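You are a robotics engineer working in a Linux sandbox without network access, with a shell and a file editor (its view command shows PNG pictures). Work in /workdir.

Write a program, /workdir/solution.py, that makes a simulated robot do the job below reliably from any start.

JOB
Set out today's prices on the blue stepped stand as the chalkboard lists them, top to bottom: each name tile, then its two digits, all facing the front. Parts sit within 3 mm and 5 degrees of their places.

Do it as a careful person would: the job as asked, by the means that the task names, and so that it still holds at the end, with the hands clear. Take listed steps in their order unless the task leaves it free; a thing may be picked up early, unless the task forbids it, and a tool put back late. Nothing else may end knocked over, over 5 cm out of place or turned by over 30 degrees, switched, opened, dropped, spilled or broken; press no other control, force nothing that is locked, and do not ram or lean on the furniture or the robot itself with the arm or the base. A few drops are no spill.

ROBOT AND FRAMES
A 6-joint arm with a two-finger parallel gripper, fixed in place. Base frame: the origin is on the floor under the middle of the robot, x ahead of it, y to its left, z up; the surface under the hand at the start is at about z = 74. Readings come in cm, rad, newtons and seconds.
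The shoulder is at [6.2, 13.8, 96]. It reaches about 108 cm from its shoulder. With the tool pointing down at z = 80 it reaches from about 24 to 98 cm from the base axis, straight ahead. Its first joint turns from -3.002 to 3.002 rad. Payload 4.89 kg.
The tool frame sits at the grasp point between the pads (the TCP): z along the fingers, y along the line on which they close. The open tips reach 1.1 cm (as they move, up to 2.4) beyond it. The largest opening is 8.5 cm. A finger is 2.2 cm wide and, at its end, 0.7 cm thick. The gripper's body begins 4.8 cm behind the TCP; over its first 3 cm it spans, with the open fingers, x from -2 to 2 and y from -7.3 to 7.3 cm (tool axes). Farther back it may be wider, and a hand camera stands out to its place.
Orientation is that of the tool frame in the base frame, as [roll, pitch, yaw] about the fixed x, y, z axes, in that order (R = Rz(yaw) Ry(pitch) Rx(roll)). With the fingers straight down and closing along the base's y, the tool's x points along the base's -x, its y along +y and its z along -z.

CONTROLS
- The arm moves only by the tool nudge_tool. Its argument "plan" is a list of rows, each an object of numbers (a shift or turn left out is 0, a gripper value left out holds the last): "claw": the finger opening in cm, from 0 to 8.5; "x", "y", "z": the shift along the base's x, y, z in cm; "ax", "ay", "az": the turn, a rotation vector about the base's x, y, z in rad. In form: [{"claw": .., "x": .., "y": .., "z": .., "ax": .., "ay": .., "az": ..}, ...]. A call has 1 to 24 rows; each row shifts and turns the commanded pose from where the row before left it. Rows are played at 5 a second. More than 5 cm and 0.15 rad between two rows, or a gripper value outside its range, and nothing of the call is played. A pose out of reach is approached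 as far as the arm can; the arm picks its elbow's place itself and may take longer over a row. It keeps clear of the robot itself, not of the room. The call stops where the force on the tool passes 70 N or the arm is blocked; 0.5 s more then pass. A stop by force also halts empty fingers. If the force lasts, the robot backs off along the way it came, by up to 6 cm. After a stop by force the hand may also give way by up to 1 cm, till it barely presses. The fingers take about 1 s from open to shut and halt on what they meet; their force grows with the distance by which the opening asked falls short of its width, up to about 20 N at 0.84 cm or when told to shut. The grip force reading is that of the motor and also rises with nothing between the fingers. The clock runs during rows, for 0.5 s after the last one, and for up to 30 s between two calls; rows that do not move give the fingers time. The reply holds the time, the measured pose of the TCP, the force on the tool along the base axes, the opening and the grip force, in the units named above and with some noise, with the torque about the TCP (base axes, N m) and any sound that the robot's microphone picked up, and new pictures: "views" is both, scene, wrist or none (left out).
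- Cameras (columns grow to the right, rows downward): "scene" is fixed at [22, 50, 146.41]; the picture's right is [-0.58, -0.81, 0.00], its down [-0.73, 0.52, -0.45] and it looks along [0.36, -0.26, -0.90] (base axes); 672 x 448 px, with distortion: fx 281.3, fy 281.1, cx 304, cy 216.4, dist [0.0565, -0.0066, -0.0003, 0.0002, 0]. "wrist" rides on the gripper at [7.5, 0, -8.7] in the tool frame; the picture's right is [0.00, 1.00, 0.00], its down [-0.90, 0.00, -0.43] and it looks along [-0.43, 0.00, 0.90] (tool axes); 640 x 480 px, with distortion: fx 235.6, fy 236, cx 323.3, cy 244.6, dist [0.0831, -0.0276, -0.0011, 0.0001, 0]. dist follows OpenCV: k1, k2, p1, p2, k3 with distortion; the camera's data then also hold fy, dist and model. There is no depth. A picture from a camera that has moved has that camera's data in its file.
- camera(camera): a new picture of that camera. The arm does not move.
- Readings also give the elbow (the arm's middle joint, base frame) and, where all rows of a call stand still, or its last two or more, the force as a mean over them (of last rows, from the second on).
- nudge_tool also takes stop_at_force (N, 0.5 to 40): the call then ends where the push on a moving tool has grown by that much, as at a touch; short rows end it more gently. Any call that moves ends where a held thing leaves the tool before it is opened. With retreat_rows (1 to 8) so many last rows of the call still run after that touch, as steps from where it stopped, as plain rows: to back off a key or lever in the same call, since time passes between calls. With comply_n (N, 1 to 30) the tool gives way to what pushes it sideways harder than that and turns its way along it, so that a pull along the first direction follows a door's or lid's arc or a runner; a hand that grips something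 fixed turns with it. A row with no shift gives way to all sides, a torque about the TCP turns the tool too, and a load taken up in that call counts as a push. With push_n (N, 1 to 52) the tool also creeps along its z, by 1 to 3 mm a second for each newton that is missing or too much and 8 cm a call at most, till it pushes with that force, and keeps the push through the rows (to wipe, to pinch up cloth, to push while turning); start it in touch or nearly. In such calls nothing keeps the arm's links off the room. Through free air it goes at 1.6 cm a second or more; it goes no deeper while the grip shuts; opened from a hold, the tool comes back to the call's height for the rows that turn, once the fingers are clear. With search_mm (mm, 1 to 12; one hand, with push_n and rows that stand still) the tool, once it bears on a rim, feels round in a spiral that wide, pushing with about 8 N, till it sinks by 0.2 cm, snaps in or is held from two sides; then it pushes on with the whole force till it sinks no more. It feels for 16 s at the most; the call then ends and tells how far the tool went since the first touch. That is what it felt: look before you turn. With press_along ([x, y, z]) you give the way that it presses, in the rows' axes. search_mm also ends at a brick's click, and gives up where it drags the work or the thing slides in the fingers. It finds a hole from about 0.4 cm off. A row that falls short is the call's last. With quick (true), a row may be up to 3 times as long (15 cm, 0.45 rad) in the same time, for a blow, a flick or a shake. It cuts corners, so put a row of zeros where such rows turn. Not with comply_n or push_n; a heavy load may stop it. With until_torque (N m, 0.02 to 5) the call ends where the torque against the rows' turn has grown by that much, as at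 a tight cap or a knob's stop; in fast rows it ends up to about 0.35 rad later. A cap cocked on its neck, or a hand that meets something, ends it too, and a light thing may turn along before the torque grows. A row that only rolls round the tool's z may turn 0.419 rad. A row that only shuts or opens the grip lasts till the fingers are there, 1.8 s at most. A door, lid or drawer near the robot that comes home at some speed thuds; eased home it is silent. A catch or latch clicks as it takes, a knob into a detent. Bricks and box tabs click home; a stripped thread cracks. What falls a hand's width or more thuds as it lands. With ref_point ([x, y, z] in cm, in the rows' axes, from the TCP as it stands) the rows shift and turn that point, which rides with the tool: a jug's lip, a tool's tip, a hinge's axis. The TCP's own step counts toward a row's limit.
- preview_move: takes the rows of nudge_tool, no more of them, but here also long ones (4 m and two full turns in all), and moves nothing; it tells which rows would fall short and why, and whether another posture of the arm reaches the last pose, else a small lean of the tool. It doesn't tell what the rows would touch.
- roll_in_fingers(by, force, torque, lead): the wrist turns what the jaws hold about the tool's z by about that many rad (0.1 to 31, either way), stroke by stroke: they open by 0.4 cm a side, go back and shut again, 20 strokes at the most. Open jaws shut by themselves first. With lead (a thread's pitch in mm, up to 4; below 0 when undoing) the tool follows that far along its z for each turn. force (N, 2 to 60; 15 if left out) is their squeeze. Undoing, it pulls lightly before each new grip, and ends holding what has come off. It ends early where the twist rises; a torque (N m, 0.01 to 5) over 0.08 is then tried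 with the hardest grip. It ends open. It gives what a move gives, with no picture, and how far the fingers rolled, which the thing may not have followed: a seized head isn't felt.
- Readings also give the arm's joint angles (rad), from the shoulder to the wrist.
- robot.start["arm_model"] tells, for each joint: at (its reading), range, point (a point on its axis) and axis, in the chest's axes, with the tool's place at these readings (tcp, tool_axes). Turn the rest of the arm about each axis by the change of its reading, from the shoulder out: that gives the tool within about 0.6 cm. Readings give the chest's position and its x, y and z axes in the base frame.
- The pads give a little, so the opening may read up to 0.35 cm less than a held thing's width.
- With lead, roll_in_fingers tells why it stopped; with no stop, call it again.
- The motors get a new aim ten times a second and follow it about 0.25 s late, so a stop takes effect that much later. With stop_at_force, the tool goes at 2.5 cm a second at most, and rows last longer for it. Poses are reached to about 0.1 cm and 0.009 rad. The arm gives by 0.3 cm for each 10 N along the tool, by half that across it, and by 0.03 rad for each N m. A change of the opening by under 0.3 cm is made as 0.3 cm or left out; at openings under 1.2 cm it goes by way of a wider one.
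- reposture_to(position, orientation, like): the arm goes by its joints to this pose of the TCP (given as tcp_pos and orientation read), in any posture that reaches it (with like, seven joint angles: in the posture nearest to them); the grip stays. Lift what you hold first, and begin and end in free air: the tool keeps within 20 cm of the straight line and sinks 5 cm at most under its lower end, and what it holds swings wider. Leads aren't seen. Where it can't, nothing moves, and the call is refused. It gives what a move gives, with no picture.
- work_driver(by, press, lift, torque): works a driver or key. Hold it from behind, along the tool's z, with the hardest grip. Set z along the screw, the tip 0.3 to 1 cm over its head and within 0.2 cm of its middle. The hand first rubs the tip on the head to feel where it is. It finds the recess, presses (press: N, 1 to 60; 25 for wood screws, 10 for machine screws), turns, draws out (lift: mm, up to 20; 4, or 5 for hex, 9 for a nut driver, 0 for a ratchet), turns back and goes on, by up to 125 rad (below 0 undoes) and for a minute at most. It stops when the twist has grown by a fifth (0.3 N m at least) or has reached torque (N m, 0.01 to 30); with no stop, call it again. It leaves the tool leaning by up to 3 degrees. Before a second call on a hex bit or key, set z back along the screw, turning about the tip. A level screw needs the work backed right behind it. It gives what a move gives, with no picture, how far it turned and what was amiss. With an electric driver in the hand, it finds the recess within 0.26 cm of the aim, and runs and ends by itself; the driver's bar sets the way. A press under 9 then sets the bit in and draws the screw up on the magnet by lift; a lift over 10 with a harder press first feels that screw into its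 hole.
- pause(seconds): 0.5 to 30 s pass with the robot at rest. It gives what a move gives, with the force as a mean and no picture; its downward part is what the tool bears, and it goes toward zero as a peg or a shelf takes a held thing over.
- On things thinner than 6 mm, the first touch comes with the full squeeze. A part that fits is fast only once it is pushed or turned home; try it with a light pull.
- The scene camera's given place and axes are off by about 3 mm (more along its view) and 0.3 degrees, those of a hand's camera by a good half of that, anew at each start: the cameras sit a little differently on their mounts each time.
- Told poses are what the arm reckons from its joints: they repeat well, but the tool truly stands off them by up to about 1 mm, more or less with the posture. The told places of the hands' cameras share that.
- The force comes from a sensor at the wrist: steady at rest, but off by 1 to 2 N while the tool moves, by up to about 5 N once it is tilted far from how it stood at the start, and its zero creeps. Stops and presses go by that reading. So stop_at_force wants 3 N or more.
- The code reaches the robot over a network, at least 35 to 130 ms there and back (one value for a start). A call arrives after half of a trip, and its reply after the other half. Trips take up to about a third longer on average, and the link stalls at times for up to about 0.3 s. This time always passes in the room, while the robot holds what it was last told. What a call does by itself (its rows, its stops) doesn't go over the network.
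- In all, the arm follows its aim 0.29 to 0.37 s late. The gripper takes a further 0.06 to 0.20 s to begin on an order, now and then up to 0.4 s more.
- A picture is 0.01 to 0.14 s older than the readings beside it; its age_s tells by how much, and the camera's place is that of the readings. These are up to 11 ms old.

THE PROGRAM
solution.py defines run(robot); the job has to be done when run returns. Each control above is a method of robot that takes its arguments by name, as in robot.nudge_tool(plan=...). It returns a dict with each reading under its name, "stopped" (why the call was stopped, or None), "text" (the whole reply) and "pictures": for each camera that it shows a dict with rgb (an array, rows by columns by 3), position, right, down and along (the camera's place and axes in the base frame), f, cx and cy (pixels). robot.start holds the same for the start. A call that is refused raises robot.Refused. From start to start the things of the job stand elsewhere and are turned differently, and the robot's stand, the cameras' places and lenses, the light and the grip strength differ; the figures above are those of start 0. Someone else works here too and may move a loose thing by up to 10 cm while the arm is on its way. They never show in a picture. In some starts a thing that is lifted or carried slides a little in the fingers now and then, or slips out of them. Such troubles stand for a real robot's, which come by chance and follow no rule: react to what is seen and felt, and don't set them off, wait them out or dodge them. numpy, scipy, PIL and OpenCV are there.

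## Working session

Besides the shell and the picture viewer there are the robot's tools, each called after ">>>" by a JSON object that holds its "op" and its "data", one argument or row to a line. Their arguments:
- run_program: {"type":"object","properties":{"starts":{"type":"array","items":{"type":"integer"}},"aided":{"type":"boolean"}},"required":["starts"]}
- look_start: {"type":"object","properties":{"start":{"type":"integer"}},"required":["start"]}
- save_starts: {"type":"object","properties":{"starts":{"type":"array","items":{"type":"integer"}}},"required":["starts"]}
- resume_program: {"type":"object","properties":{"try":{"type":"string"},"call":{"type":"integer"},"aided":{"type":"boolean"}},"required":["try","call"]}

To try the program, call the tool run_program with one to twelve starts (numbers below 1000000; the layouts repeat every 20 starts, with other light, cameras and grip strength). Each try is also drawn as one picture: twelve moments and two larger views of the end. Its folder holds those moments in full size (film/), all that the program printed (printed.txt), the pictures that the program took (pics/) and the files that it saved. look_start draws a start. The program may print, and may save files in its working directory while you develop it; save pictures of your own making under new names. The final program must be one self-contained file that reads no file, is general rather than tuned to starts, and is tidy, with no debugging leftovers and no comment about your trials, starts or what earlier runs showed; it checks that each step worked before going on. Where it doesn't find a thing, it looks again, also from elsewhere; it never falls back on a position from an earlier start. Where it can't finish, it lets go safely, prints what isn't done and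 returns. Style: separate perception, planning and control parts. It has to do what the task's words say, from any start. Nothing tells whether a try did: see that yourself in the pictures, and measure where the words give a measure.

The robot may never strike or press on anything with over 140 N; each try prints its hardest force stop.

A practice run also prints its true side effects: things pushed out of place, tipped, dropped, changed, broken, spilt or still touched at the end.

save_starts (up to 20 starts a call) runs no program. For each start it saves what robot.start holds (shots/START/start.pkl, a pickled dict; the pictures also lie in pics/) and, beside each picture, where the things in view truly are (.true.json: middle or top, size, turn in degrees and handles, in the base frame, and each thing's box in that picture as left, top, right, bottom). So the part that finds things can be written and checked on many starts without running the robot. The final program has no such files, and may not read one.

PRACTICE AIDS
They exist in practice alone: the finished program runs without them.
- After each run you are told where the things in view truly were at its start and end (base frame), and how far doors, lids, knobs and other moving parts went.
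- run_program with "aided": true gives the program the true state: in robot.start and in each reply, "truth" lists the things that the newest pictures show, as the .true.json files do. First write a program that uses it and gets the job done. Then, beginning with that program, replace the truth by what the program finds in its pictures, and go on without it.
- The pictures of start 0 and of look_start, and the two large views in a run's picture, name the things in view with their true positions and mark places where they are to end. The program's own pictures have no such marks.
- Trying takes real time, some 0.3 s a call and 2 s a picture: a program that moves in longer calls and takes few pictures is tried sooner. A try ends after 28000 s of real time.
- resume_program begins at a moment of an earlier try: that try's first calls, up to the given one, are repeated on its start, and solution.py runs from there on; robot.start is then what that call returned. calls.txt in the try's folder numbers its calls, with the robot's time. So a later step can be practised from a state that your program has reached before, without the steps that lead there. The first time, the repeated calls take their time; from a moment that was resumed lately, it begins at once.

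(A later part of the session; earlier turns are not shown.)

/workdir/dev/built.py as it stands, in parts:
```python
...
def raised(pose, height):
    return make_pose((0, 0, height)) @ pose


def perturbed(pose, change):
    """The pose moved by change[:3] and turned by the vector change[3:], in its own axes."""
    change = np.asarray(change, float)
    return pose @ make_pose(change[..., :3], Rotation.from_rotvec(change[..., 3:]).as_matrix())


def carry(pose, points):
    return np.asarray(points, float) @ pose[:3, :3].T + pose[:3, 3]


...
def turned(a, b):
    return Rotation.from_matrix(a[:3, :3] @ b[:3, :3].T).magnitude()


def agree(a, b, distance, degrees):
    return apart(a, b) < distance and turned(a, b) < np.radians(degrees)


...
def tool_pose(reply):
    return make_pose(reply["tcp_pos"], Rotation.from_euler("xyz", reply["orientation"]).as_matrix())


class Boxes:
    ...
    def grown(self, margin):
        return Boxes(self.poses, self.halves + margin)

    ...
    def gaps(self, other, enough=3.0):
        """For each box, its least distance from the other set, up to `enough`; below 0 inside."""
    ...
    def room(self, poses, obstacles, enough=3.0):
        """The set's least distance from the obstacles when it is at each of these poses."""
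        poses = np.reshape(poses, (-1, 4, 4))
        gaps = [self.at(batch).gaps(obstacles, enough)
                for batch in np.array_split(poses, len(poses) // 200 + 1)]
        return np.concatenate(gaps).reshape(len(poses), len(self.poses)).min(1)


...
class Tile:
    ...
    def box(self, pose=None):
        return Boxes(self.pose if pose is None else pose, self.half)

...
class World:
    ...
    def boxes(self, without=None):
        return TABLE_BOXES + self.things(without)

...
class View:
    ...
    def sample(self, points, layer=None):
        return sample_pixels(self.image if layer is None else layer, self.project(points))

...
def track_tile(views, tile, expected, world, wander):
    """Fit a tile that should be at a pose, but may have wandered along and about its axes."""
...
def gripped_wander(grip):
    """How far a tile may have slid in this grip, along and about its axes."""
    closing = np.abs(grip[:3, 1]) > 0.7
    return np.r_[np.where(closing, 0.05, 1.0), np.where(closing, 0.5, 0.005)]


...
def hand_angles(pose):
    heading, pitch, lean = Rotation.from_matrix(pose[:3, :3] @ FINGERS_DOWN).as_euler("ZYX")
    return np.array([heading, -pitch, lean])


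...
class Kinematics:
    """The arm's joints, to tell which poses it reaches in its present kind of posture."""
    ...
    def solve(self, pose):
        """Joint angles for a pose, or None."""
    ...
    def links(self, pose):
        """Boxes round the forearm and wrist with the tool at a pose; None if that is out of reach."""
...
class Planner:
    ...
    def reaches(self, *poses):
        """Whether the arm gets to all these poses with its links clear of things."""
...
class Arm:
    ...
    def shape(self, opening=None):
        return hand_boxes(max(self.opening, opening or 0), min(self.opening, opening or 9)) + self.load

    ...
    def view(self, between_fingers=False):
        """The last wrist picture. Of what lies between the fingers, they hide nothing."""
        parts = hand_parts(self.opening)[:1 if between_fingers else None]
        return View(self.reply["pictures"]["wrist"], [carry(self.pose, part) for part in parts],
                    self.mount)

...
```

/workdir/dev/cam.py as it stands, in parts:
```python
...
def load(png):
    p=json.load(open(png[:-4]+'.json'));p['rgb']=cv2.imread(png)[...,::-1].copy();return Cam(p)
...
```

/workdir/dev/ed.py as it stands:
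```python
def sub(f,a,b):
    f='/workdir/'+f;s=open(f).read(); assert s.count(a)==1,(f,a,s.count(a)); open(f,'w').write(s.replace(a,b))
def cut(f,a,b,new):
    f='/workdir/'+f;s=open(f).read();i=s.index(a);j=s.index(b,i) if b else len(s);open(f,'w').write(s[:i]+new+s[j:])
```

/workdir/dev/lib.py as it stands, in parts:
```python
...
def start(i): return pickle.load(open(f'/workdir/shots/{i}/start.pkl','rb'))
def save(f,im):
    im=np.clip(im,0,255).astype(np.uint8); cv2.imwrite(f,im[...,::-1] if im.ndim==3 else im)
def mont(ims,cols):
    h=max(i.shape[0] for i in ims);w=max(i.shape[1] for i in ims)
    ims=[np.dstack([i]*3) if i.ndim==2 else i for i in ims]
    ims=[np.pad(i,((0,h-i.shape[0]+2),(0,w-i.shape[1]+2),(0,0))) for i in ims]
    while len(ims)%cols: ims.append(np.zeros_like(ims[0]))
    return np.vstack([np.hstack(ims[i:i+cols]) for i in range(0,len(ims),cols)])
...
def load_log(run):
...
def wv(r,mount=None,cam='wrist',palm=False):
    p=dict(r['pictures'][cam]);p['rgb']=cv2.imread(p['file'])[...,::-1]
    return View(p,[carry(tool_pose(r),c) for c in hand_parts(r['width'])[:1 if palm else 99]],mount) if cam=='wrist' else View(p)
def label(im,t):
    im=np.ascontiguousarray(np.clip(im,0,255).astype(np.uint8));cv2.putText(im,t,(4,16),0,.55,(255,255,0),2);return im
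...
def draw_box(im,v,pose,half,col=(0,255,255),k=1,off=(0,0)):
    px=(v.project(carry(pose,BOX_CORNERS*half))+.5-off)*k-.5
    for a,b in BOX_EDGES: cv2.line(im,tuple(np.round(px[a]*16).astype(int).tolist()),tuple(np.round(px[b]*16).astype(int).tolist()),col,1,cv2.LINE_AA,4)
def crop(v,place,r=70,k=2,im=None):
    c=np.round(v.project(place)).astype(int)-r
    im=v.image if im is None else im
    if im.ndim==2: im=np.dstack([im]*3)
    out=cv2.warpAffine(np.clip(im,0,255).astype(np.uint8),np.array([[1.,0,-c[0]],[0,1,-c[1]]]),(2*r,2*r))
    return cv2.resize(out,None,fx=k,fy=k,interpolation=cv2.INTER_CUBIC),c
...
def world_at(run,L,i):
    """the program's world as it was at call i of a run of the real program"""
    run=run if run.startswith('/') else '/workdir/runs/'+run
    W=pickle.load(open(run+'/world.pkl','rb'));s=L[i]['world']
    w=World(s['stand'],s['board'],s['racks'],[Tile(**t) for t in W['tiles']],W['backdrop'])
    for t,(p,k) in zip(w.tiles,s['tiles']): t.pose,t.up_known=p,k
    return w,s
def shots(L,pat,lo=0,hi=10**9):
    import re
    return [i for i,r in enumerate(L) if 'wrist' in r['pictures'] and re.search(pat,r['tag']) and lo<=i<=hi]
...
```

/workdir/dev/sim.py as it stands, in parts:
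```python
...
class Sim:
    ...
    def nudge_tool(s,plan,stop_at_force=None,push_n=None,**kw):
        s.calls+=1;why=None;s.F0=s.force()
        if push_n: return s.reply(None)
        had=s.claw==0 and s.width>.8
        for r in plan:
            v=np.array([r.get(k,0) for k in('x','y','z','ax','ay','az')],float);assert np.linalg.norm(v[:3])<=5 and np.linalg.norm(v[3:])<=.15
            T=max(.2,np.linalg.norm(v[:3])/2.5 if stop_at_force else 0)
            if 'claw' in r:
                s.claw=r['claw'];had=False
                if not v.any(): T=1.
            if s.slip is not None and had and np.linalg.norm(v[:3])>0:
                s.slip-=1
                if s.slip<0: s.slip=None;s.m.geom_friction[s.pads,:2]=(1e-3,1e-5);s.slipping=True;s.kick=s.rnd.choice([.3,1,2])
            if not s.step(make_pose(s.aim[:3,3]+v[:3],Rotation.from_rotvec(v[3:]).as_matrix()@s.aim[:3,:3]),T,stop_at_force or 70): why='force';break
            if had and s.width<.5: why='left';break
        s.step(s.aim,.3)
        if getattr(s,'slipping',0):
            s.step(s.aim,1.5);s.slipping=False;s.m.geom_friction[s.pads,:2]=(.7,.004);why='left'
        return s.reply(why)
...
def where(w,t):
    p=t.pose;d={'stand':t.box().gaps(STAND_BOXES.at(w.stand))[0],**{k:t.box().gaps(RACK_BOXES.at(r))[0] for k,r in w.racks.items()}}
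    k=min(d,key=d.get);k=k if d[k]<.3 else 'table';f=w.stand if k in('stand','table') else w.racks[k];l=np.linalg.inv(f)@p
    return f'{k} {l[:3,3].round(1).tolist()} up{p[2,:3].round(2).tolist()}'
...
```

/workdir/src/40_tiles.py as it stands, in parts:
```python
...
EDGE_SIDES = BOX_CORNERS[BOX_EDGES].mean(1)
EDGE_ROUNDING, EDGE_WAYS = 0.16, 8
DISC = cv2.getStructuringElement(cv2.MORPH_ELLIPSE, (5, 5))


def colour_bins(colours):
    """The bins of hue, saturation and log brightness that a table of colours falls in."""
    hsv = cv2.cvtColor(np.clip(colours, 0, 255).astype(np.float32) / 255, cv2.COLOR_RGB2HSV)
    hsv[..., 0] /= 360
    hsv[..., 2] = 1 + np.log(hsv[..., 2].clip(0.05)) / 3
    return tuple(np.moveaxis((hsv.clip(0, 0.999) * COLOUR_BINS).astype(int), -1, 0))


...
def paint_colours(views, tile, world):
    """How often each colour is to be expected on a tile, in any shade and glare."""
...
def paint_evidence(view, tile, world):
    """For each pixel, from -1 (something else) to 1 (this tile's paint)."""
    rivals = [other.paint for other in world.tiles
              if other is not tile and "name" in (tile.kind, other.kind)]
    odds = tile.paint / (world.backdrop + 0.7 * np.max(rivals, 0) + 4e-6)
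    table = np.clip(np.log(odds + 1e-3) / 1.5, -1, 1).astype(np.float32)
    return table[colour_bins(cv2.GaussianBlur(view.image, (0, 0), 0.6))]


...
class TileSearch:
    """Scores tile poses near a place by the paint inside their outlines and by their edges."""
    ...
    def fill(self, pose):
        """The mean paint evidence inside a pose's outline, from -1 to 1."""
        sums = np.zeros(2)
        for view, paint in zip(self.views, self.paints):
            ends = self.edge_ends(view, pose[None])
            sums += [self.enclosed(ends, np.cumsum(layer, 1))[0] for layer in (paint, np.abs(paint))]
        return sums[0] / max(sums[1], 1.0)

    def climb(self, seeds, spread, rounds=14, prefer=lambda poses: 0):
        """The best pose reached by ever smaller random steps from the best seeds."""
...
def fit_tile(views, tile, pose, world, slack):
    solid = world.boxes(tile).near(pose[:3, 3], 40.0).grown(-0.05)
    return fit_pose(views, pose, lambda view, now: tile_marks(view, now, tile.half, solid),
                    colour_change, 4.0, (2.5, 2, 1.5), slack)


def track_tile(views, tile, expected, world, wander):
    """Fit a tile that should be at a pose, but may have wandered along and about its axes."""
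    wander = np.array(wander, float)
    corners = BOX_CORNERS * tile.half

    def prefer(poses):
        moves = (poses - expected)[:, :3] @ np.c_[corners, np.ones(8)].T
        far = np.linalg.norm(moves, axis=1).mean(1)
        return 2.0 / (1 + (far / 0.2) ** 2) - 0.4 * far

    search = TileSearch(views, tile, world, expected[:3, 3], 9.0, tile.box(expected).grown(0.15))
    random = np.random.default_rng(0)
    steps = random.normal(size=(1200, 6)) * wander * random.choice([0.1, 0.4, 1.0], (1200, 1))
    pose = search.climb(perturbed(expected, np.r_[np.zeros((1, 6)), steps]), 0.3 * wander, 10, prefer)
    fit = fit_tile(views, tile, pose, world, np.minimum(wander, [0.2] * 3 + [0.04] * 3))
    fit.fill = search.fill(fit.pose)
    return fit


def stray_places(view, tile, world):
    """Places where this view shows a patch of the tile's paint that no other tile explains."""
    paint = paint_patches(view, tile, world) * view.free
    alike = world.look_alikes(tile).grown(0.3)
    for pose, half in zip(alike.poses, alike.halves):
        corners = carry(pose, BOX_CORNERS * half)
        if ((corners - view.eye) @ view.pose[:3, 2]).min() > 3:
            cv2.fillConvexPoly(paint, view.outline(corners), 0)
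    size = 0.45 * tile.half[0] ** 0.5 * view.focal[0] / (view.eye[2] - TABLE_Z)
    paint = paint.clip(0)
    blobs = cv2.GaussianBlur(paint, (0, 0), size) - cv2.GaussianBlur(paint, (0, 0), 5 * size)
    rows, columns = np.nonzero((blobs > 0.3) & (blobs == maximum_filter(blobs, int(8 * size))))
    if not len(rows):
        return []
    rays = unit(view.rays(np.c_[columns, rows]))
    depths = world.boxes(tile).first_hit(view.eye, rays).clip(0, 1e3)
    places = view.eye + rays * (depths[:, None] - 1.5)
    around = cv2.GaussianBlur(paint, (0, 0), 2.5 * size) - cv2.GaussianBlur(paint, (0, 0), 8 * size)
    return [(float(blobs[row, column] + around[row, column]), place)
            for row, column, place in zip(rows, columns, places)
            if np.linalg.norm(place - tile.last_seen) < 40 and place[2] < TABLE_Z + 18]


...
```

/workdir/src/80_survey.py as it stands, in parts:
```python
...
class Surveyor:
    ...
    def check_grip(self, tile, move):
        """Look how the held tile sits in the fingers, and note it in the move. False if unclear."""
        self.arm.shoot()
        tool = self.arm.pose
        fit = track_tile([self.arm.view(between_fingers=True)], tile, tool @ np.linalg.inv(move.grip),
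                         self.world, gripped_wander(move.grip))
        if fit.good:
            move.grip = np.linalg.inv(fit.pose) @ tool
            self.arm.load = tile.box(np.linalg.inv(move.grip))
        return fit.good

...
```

```bash
cd /workdir/dev && cat > t33.py <<'E'
from lib import *
ims=[]
R=pickle.load(open('t32.pkl','rb'))
sel=[r for r in R if not r[6] or (not r[3] and r[4]<.62)]+[r for r in R if r[3] and r[4]<.5]
for r in sel[:8]:
        run,i=r[:2];L=load_log(run)
        w,s=world_at(run,L,i);t=w.tiles[s['cur']];v=wv(L[i],s['mount'],palm=True);tool=tool_pose(L[i])
        f=track_tile([v],t,tool@np.linalg.inv(s['grip']),w,gripped_wander(s['grip']))
        im,c=crop(v,carry(tool,(0,0,2.5)),*((65,3) if t.kind=='digit' else (195,1)));im=np.ascontiguousarray(im);k=3 if t.kind=='digit' else 1
        draw_box(im,v,tool@np.linalg.inv(s['grip']),t.half,(255,0,0),k,c);draw_box(im,v,f.pose,t.half,(0,255,0),k,c)
        ims.append(label(im,f'{run[9:]} {i} {f.share:.2f} {f.fill:.2f}'))
        if not r[6]: print(v.sample(carry(f.pose,[[1.8,0,0],[-1.8,0,0],[0,0,2.8]])))
save('m.png',mont(ims,4))
E
python t33.py && echo ok
```

```text
[[254.234 252.359 248.113]
 [172.402 136.816  39.438]
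 [164.908 133.227  47.67 ]]
ok
```

View /workdir/dev/m.png

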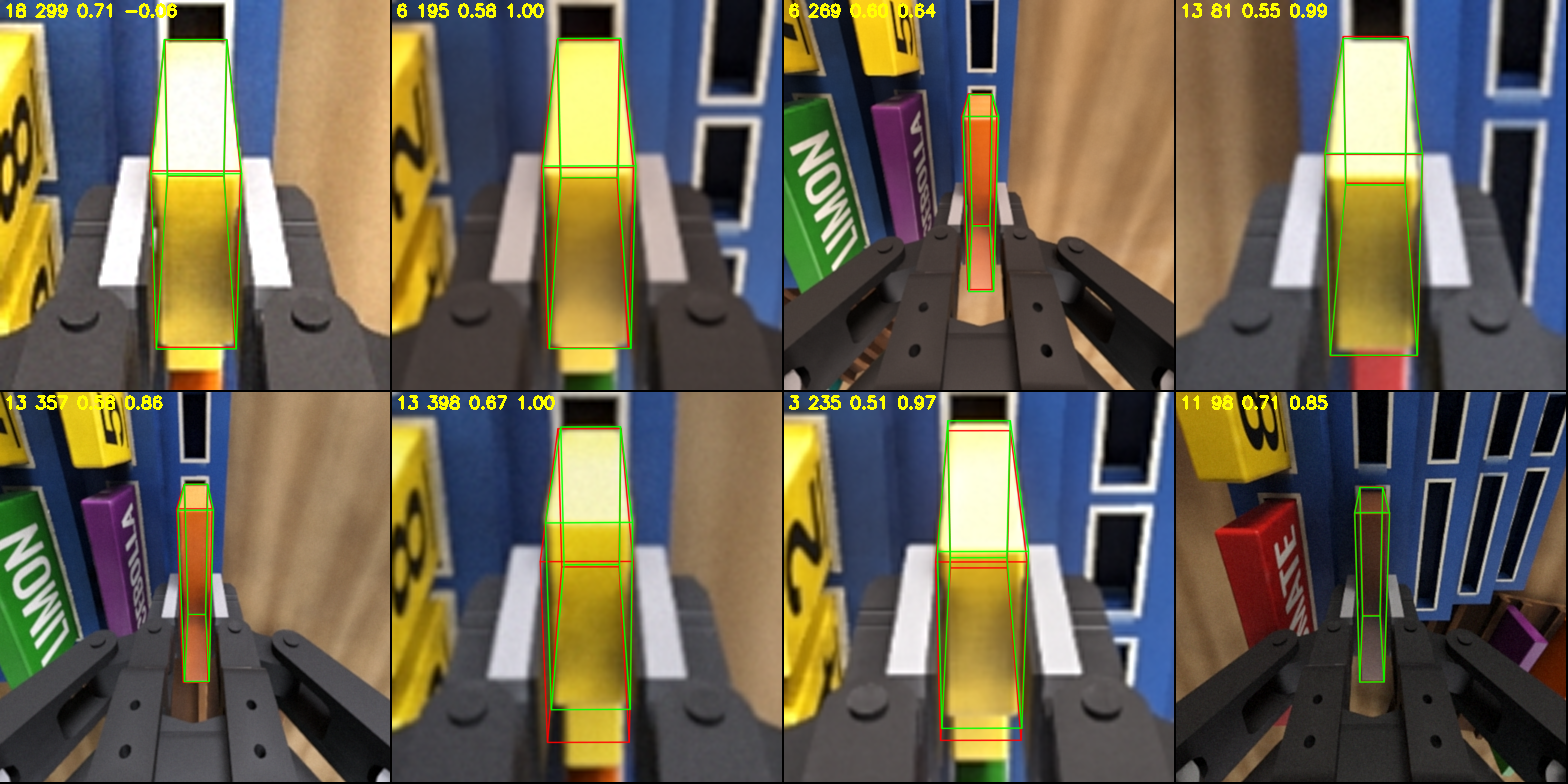

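```bash
cd /workdir/dev && cat > t34.py <<'E'
from lib import *
from multiprocessing import Pool
def job(run):
    L=load_log(run);out=[];rnd=np.random.default_rng(1)
    w0,s0=world_at(run,L,shots(L,'confirm|take')[0])
    G=[wv(L[i],s0['mount']) for i in shots(L,'read_rack')]
    paints=[paint_colours(G[:3] if t.kind=='name' else G[-3:],t,w0) for t in w0.tiles]
    for i in shots(L,'check_grip'):
        w,s=world_at(run,L,i)
        for t,p in zip(w.tiles,paints): t.paint=p
        t=w.tiles[s['cur']];v=wv(L[i],s['mount'],palm=True);tool=tool_pose(L[i])
        if abs(L[i]['width']-1.3)>.3 or abs(s['grip'][2,2])<.9 or 'lower' in L[i-1]['tag']: continue
        e=tool@np.linalg.inv(s['grip'])
        f=track_tile([v],t,e,w,gripped_wander(s['grip']))
        if f.share<.68 or not agree(f.pose,e,.15,2): continue
        c=np.array([rnd.normal(0,.15),0,rnd.uniform(-.3,.9),0,rnd.normal(0,.08),0])
        g=track_tile([v],t,perturbed(f.pose,c),w,gripped_wander(s['grip']))
        foot=(0,0,-2.8);err=np.linalg.norm(carry(g.pose,foot)-carry(f.pose,foot))
        out.append((t.kind=='name',err*10,np.degrees(turned(g.pose,f.pose)),g.share,g.good,not f.good))
    return out
if __name__=='__main__':
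    runs=sorted(os.path.basename(r) for r in glob.glob('/workdir/runs/01[01]_*'))
    R=np.array(sum(Pool(2).map(job,runs),[]),float)
    for k in(1,0):
        A=R[R[:,0]==k];print(k,len(A),'err',np.percentile(A[:,1],[50,75,90,100]).round(1),'rot',np.percentile(A[:,2],[50,75,90,100]).round(1),'>1.5mm',(A[:,1]>1.5).sum(),'bad',A[:,5].sum())
E
export OMP_NUM_THREADS=1; python - <<'E'
from ed import *
sub('src/40_tiles.py',"""    return table[colour_bins(cv2.GaussianBlur(view.image, (0, 0), 0.6))]
""","""    colours = cv2.GaussianBlur(view.image, (0, 0), 0.6)
    evidence = table[colour_bins(colours)]
    blown_out = (colours.min(2) > 200) & (np.median(colours, 2) > 248)
    return np.where(blown_out, evidence.clip(0), evidence)
""")
E
python t34.py; python - <<'E'
from ed import *
cut('src/40_tiles.py',"    def prefer(poses):","def stray_places","""    def distance(poses):
        moves = (poses - expected)[:, :3] @ np.c_[corners, np.ones(8)].T
        return np.linalg.norm(moves, axis=1).mean(1)

    search = TileSearch(views, tile, world, expected[:3, 3], 9.0, tile.box(expected).grown(0.15))
    random = np.random.default_rng(0)
    steps = random.normal(size=(1200, 6)) * wander * random.choice([0.1, 0.4, 1.0], (1200, 1))
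    found = search.climb(perturbed(expected, steps), 0.3 * wander, 12,
                         lambda poses: -0.4 * distance(poses))
    slack = np.minimum(wander, [0.2] * 3 + [0.04] * 3)
    stayed, moved = (fit_tile(views, tile, pose, world, slack) for pose in (expected, found))
    fit = moved if moved.matched > stayed.matched + 2 else stayed
    fit.fill = search.fill(fit.pose)
    return fit


""")
E
sed -n '/^def track_tile/,/^def stray_places/p' ../src/40_tiles.py | tail -8; python t34.py; python t32.py
```

```text
1 29 err [0.1 0.2 0.4 0.7] rot [0.1 0.2 0.6 1. ] >1.5mm 0 bad 0.0
0 90 err [0.2 1.5 4.1 9.9] rot [0.2 0.9 1.9 2.3] >1.5mm 23 bad 0.0
    slack = np.minimum(wander, [0.2] * 3 + [0.04] * 3)
    stayed, moved = (fit_tile(views, tile, pose, world, slack) for pose in (expected, found))
    fit = moved if moved.matched > stayed.matched + 2 else stayed
    fit.fill = search.fill(fit.pose)
    return fit


def stray_places(view, tile, world):
1 31 err [0.1 0.4 0.9 9.7] rot [ 0.1  0.4  0.7 17.3] >1.5mm 2 bad 0.0
0 89 err [ 0.2  0.6  1.9 10.2] rot [0.2 0.4 1.8 4.4] >1.5mm 16 bad 0.0
name free 49 share [0.6  0.74 0.79] fill [0.4  0.65 0.96] bad 0 |dx| [0.3 0.9 1.2] |rot| [0.5 0.8 1.1]
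name seated 43 share [0.5  0.61 0.7 ] fill [0.53 0.69 0.96] bad 0 |dx| [0.2 0.7 1.9] |rot| [0.3 0.6 3.5]
digit free 110 share [0.58 0.71 0.78] fill [0.66 0.95 1.  ] bad 0 |dx| [0.4 1.2 3.5] |rot| [ 1.   1.6 10. ]
digit seated 91 share [0.5  0.68 0.76] fill [0.84 0.94 0.99] bad 0 |dx| [0.2 0.5 3.5] |rot| [0.3 1.1 5.1]
[('start6', 269, 0.6), ('start13', 398, 0.58), ('start3', 235, 0.62)]
```

```bash
cd /workdir/dev && python - <<'E'
from ed import *
sub('dev/t34.py',"        out.append((t.kind","""        if err>.15:
            k=3 if t.kind=='digit' else 1;im,o=crop(v,carry(tool,(0,0,2.5)),195//k,k);im=np.ascontiguousarray(im)
            draw_box(im,v,f.pose,t.half,(0,255,0),k,o);draw_box(im,v,g.pose,t.half,(255,0,0),k,o);d=(np.linalg.inv(f.pose)@g.pose)[:3,3]*10
            save(f'/tmp/bad_{run}_{i}.png',label(im[:,70:320],f'{f.matched} {g.matched} x{d[0]:.1f} z{d[2]:.1f} c{c[2]*10:.0f}'))
        out.append((t.kind""")
E
rm -f /tmp/bad_*; OMP_NUM_THREADS=1 python t34.py && python -c "
from lib import *
save('m.png',mont([cv2.imread(f)[...,::-1] for f in sorted(glob.glob('/tmp/bad_*'))][:18],6))" && echo ok
```

```text
1 31 err [0.1 0.4 0.9 9.7] rot [ 0.1  0.4  0.7 17.3] >1.5mm 2 bad 0.0
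0 89 err [ 0.2  0.6  1.9 10.2] rot [0.2 0.4 1.8 4.4] >1.5mm 16 bad 0.0
ok
```

View /workdir/dev/m.png

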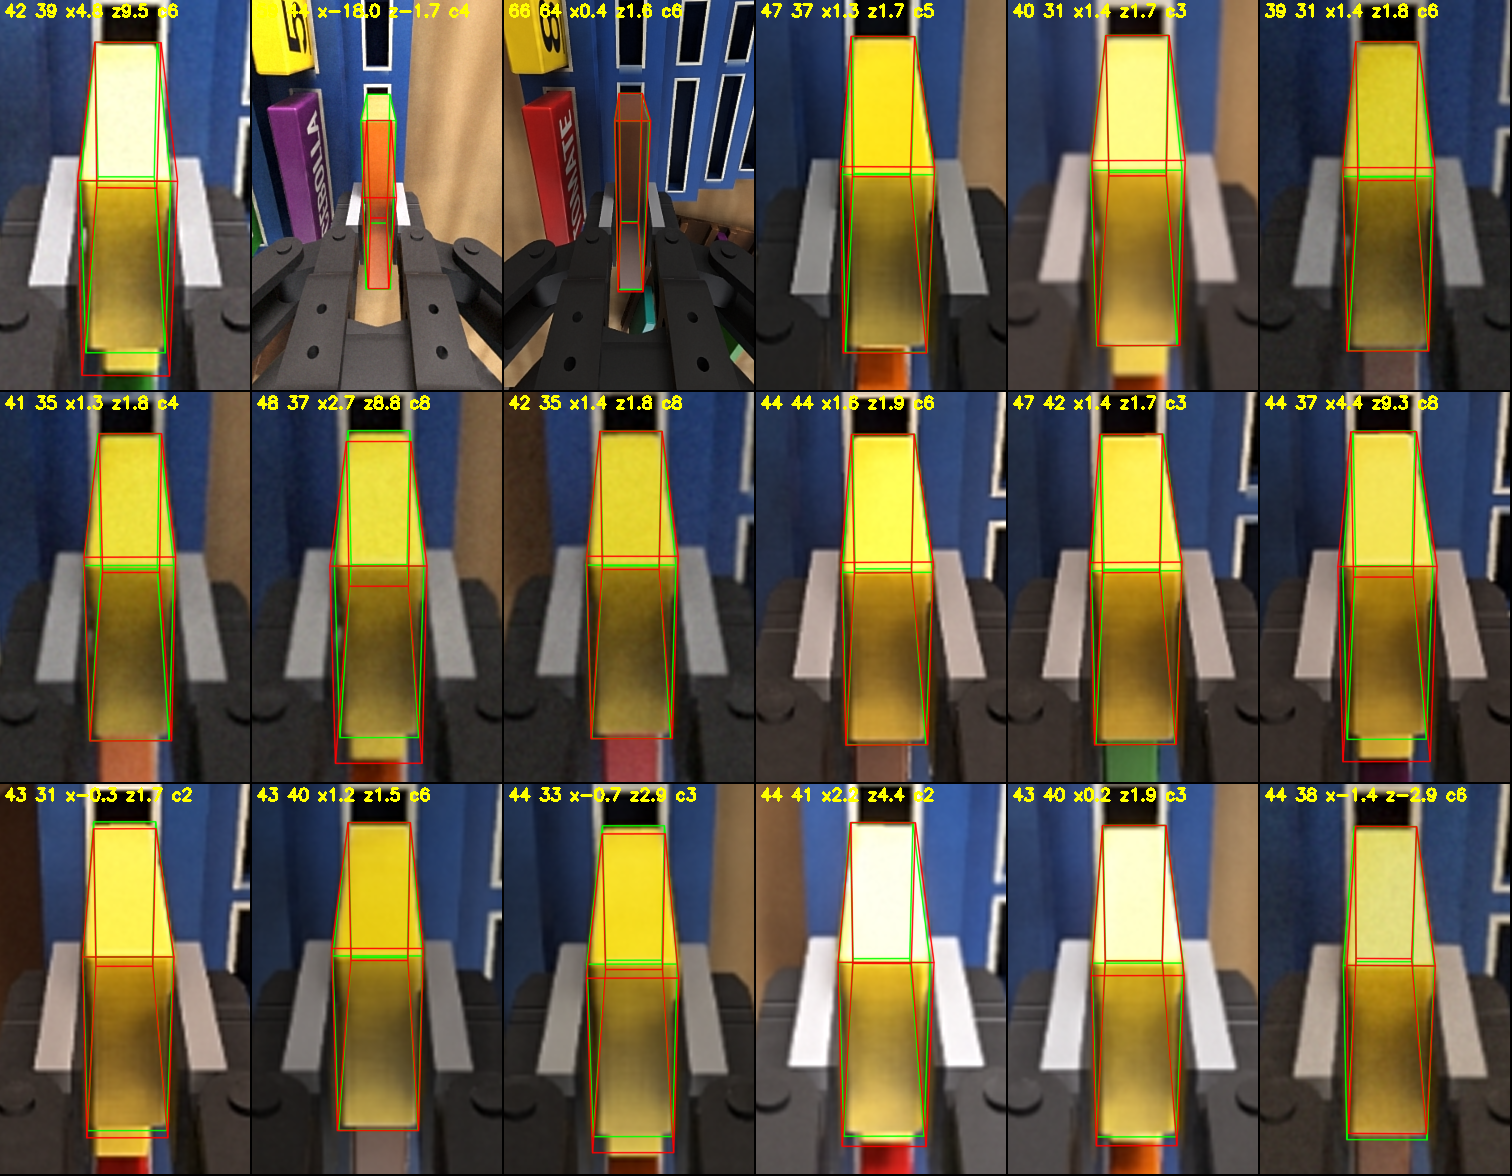

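```bash
cd /workdir/dev && python - <<'E'
from ed import *
sub('src/40_tiles.py',"def track_tile(views, tile, expected, world, wander):","def track_tile(views, tile, expected, world, wander, sags=()):")
sub('src/40_tiles.py','''"""Fit a tile that should be at a pose, but may have wandered along and about its axes."""''','''"""Fit a tile that should be at a pose, but may have wandered along and about its axes.

    It is also tried lower by each of `sags`.
    """''')
cut('src/40_tiles.py',"    stayed, moved = (","    fit.fill = search.fill(fit.pose)\n    return fit\n\n\ndef stray","""    fits = [fit_tile(views, tile, pose, world, slack)
            for pose in [expected, found] + [raised(expected, -sag) for sag in sags]]
    best = max(fits, key=lambda fit: fit.matched - min(4 * distance(fit.pose[None])[0], 3))
    fit = fit_tile(views, tile, best.pose, world, slack)
""")
sub('src/80_survey.py',"self.world, gripped_wander(move.grip))","self.world, gripped_wander(move.grip), SAGS)")
sub('src/40_tiles.py',"EDGE_ROUNDING, EDGE_WAYS = 0.16, 8\n","EDGE_ROUNDING, EDGE_WAYS = 0.16, 8\nSAGS = (-0.4, -0.2, 0.15, 0.3, 0.45, 0.6, 0.75, 0.9, 1.1)\n")
for f in('dev/t34.py','dev/t32.py'):
    s=open('/workdir/'+f).read().replace("gripped_wander(s['grip']))","gripped_wander(s['grip']),SAGS)");open('/workdir/'+f,'w').write(s)
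E
export OMP_NUM_THREADS=1; rm -f /tmp/bad_*; time python t34.py; python t32.py
```

```text
1 29 err [0.1 0.4 0.9 4.9] rot [0.1 0.6 0.9 3.5] >1.5mm 3 bad 0.0
0 87 err [0.1 0.2 0.3 3.8] rot [0.1 0.2 0.4 5.4] >1.5mm 6 bad 0.0
name free 49 share [0.69 0.75 0.79] fill [0.4  0.65 0.96] bad 0 |dx| [0.3 1.  1.3] |rot| [0.6 0.9 1.1]
name seated 43 share [0.59 0.66 0.74] fill [0.53 0.69 0.96] bad 0 |dx| [0.4 1.2 1.4] |rot| [0.4 1.6 3.5]
digit free 110 share [0.55 0.71 0.78] fill [0.66 0.95 1.  ] bad 0 |dx| [0.4 1.2 3.5] |rot| [ 1.   1.6 10. ]
digit seated 91 share [0.55 0.7  0.77] fill [0.84 0.94 0.99] bad 0 |dx| [0.5 1.  3.5] |rot| [0.5 1.2 5. ]
[('start13', 272, 0.6), ('start13', 398, 0.55)]
real	1m10.761s
user	2m0.236s
sys	0m2.932s
```

```bash
cd /workdir && sed 's/s.kick=s.rnd.choice(\[.3,1,2\])/s.kick=0/; s/if r is None: print(.NO ROUTE.*/if r is None: pickle.dump((s.world,a),open("\/tmp\/nr.pkl","wb"));sys.exit()/' dev/sim.py > dev/sim0.py && python dev/sim0.py d 73 >/dev/null; rm dev/sim0.py; cd dev; python - <<'E'
from lib import *
w,a=pickle.load(open('/tmp/nr.pkl','rb'));P=Planner(Kinematics(start(13)),w);s,g,shape=a[:3]
print(np.degrees(hand_angles(s)),shape.room(s,w.boxes()))
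for z in range(0,20,3):
    p=raised(s,z);l=P.kinematics.links(p);print(z,shape.room(p,w.boxes()),P.reaches(p),P.kinematics.solve(p),None if l is None else l.gaps(w.boxes()),np.linalg.norm(carry(p,(0,0,-24))[:2]-P.kinematics.base))
print(P.kinematics.low,P.kinematics.high)
E
```

```text
[129.969 -53.164   0.008] [3.]
0 [3.] True [-1.279  0.938  2.73   4.555  1.251  2.889] [3. 3. 3. 3.] 24.99206457753263
3 [3.] False [-1.279  0.774  2.763  4.425  1.251  2.889] None 24.99206457753263
6 [3.] False [-1.279  0.586  2.785  4.258  1.251  2.889] None 24.99206457753263
9 [3.] False [-1.279  0.384  2.791  4.063  1.251  2.889] None 24.99206457753263
12 [3.] False [-1.279  0.18   2.783  3.85   1.251  2.889] None 24.99206457753263
15 [3.] True [-1.279 -0.007  2.759  3.639  1.251  2.889] [3. 3. 3. 3.] 24.99206457753263
18 [3.] True [-1.279 -0.167  2.723  3.444  1.251  2.889] [3. 3. 3. 3.] 24.99206457753263
[-2.967 -1.658  0.035 -1.152 -2.967 -3.054] [2.967 1.955 2.862 4.765 2.967 3.054]
```

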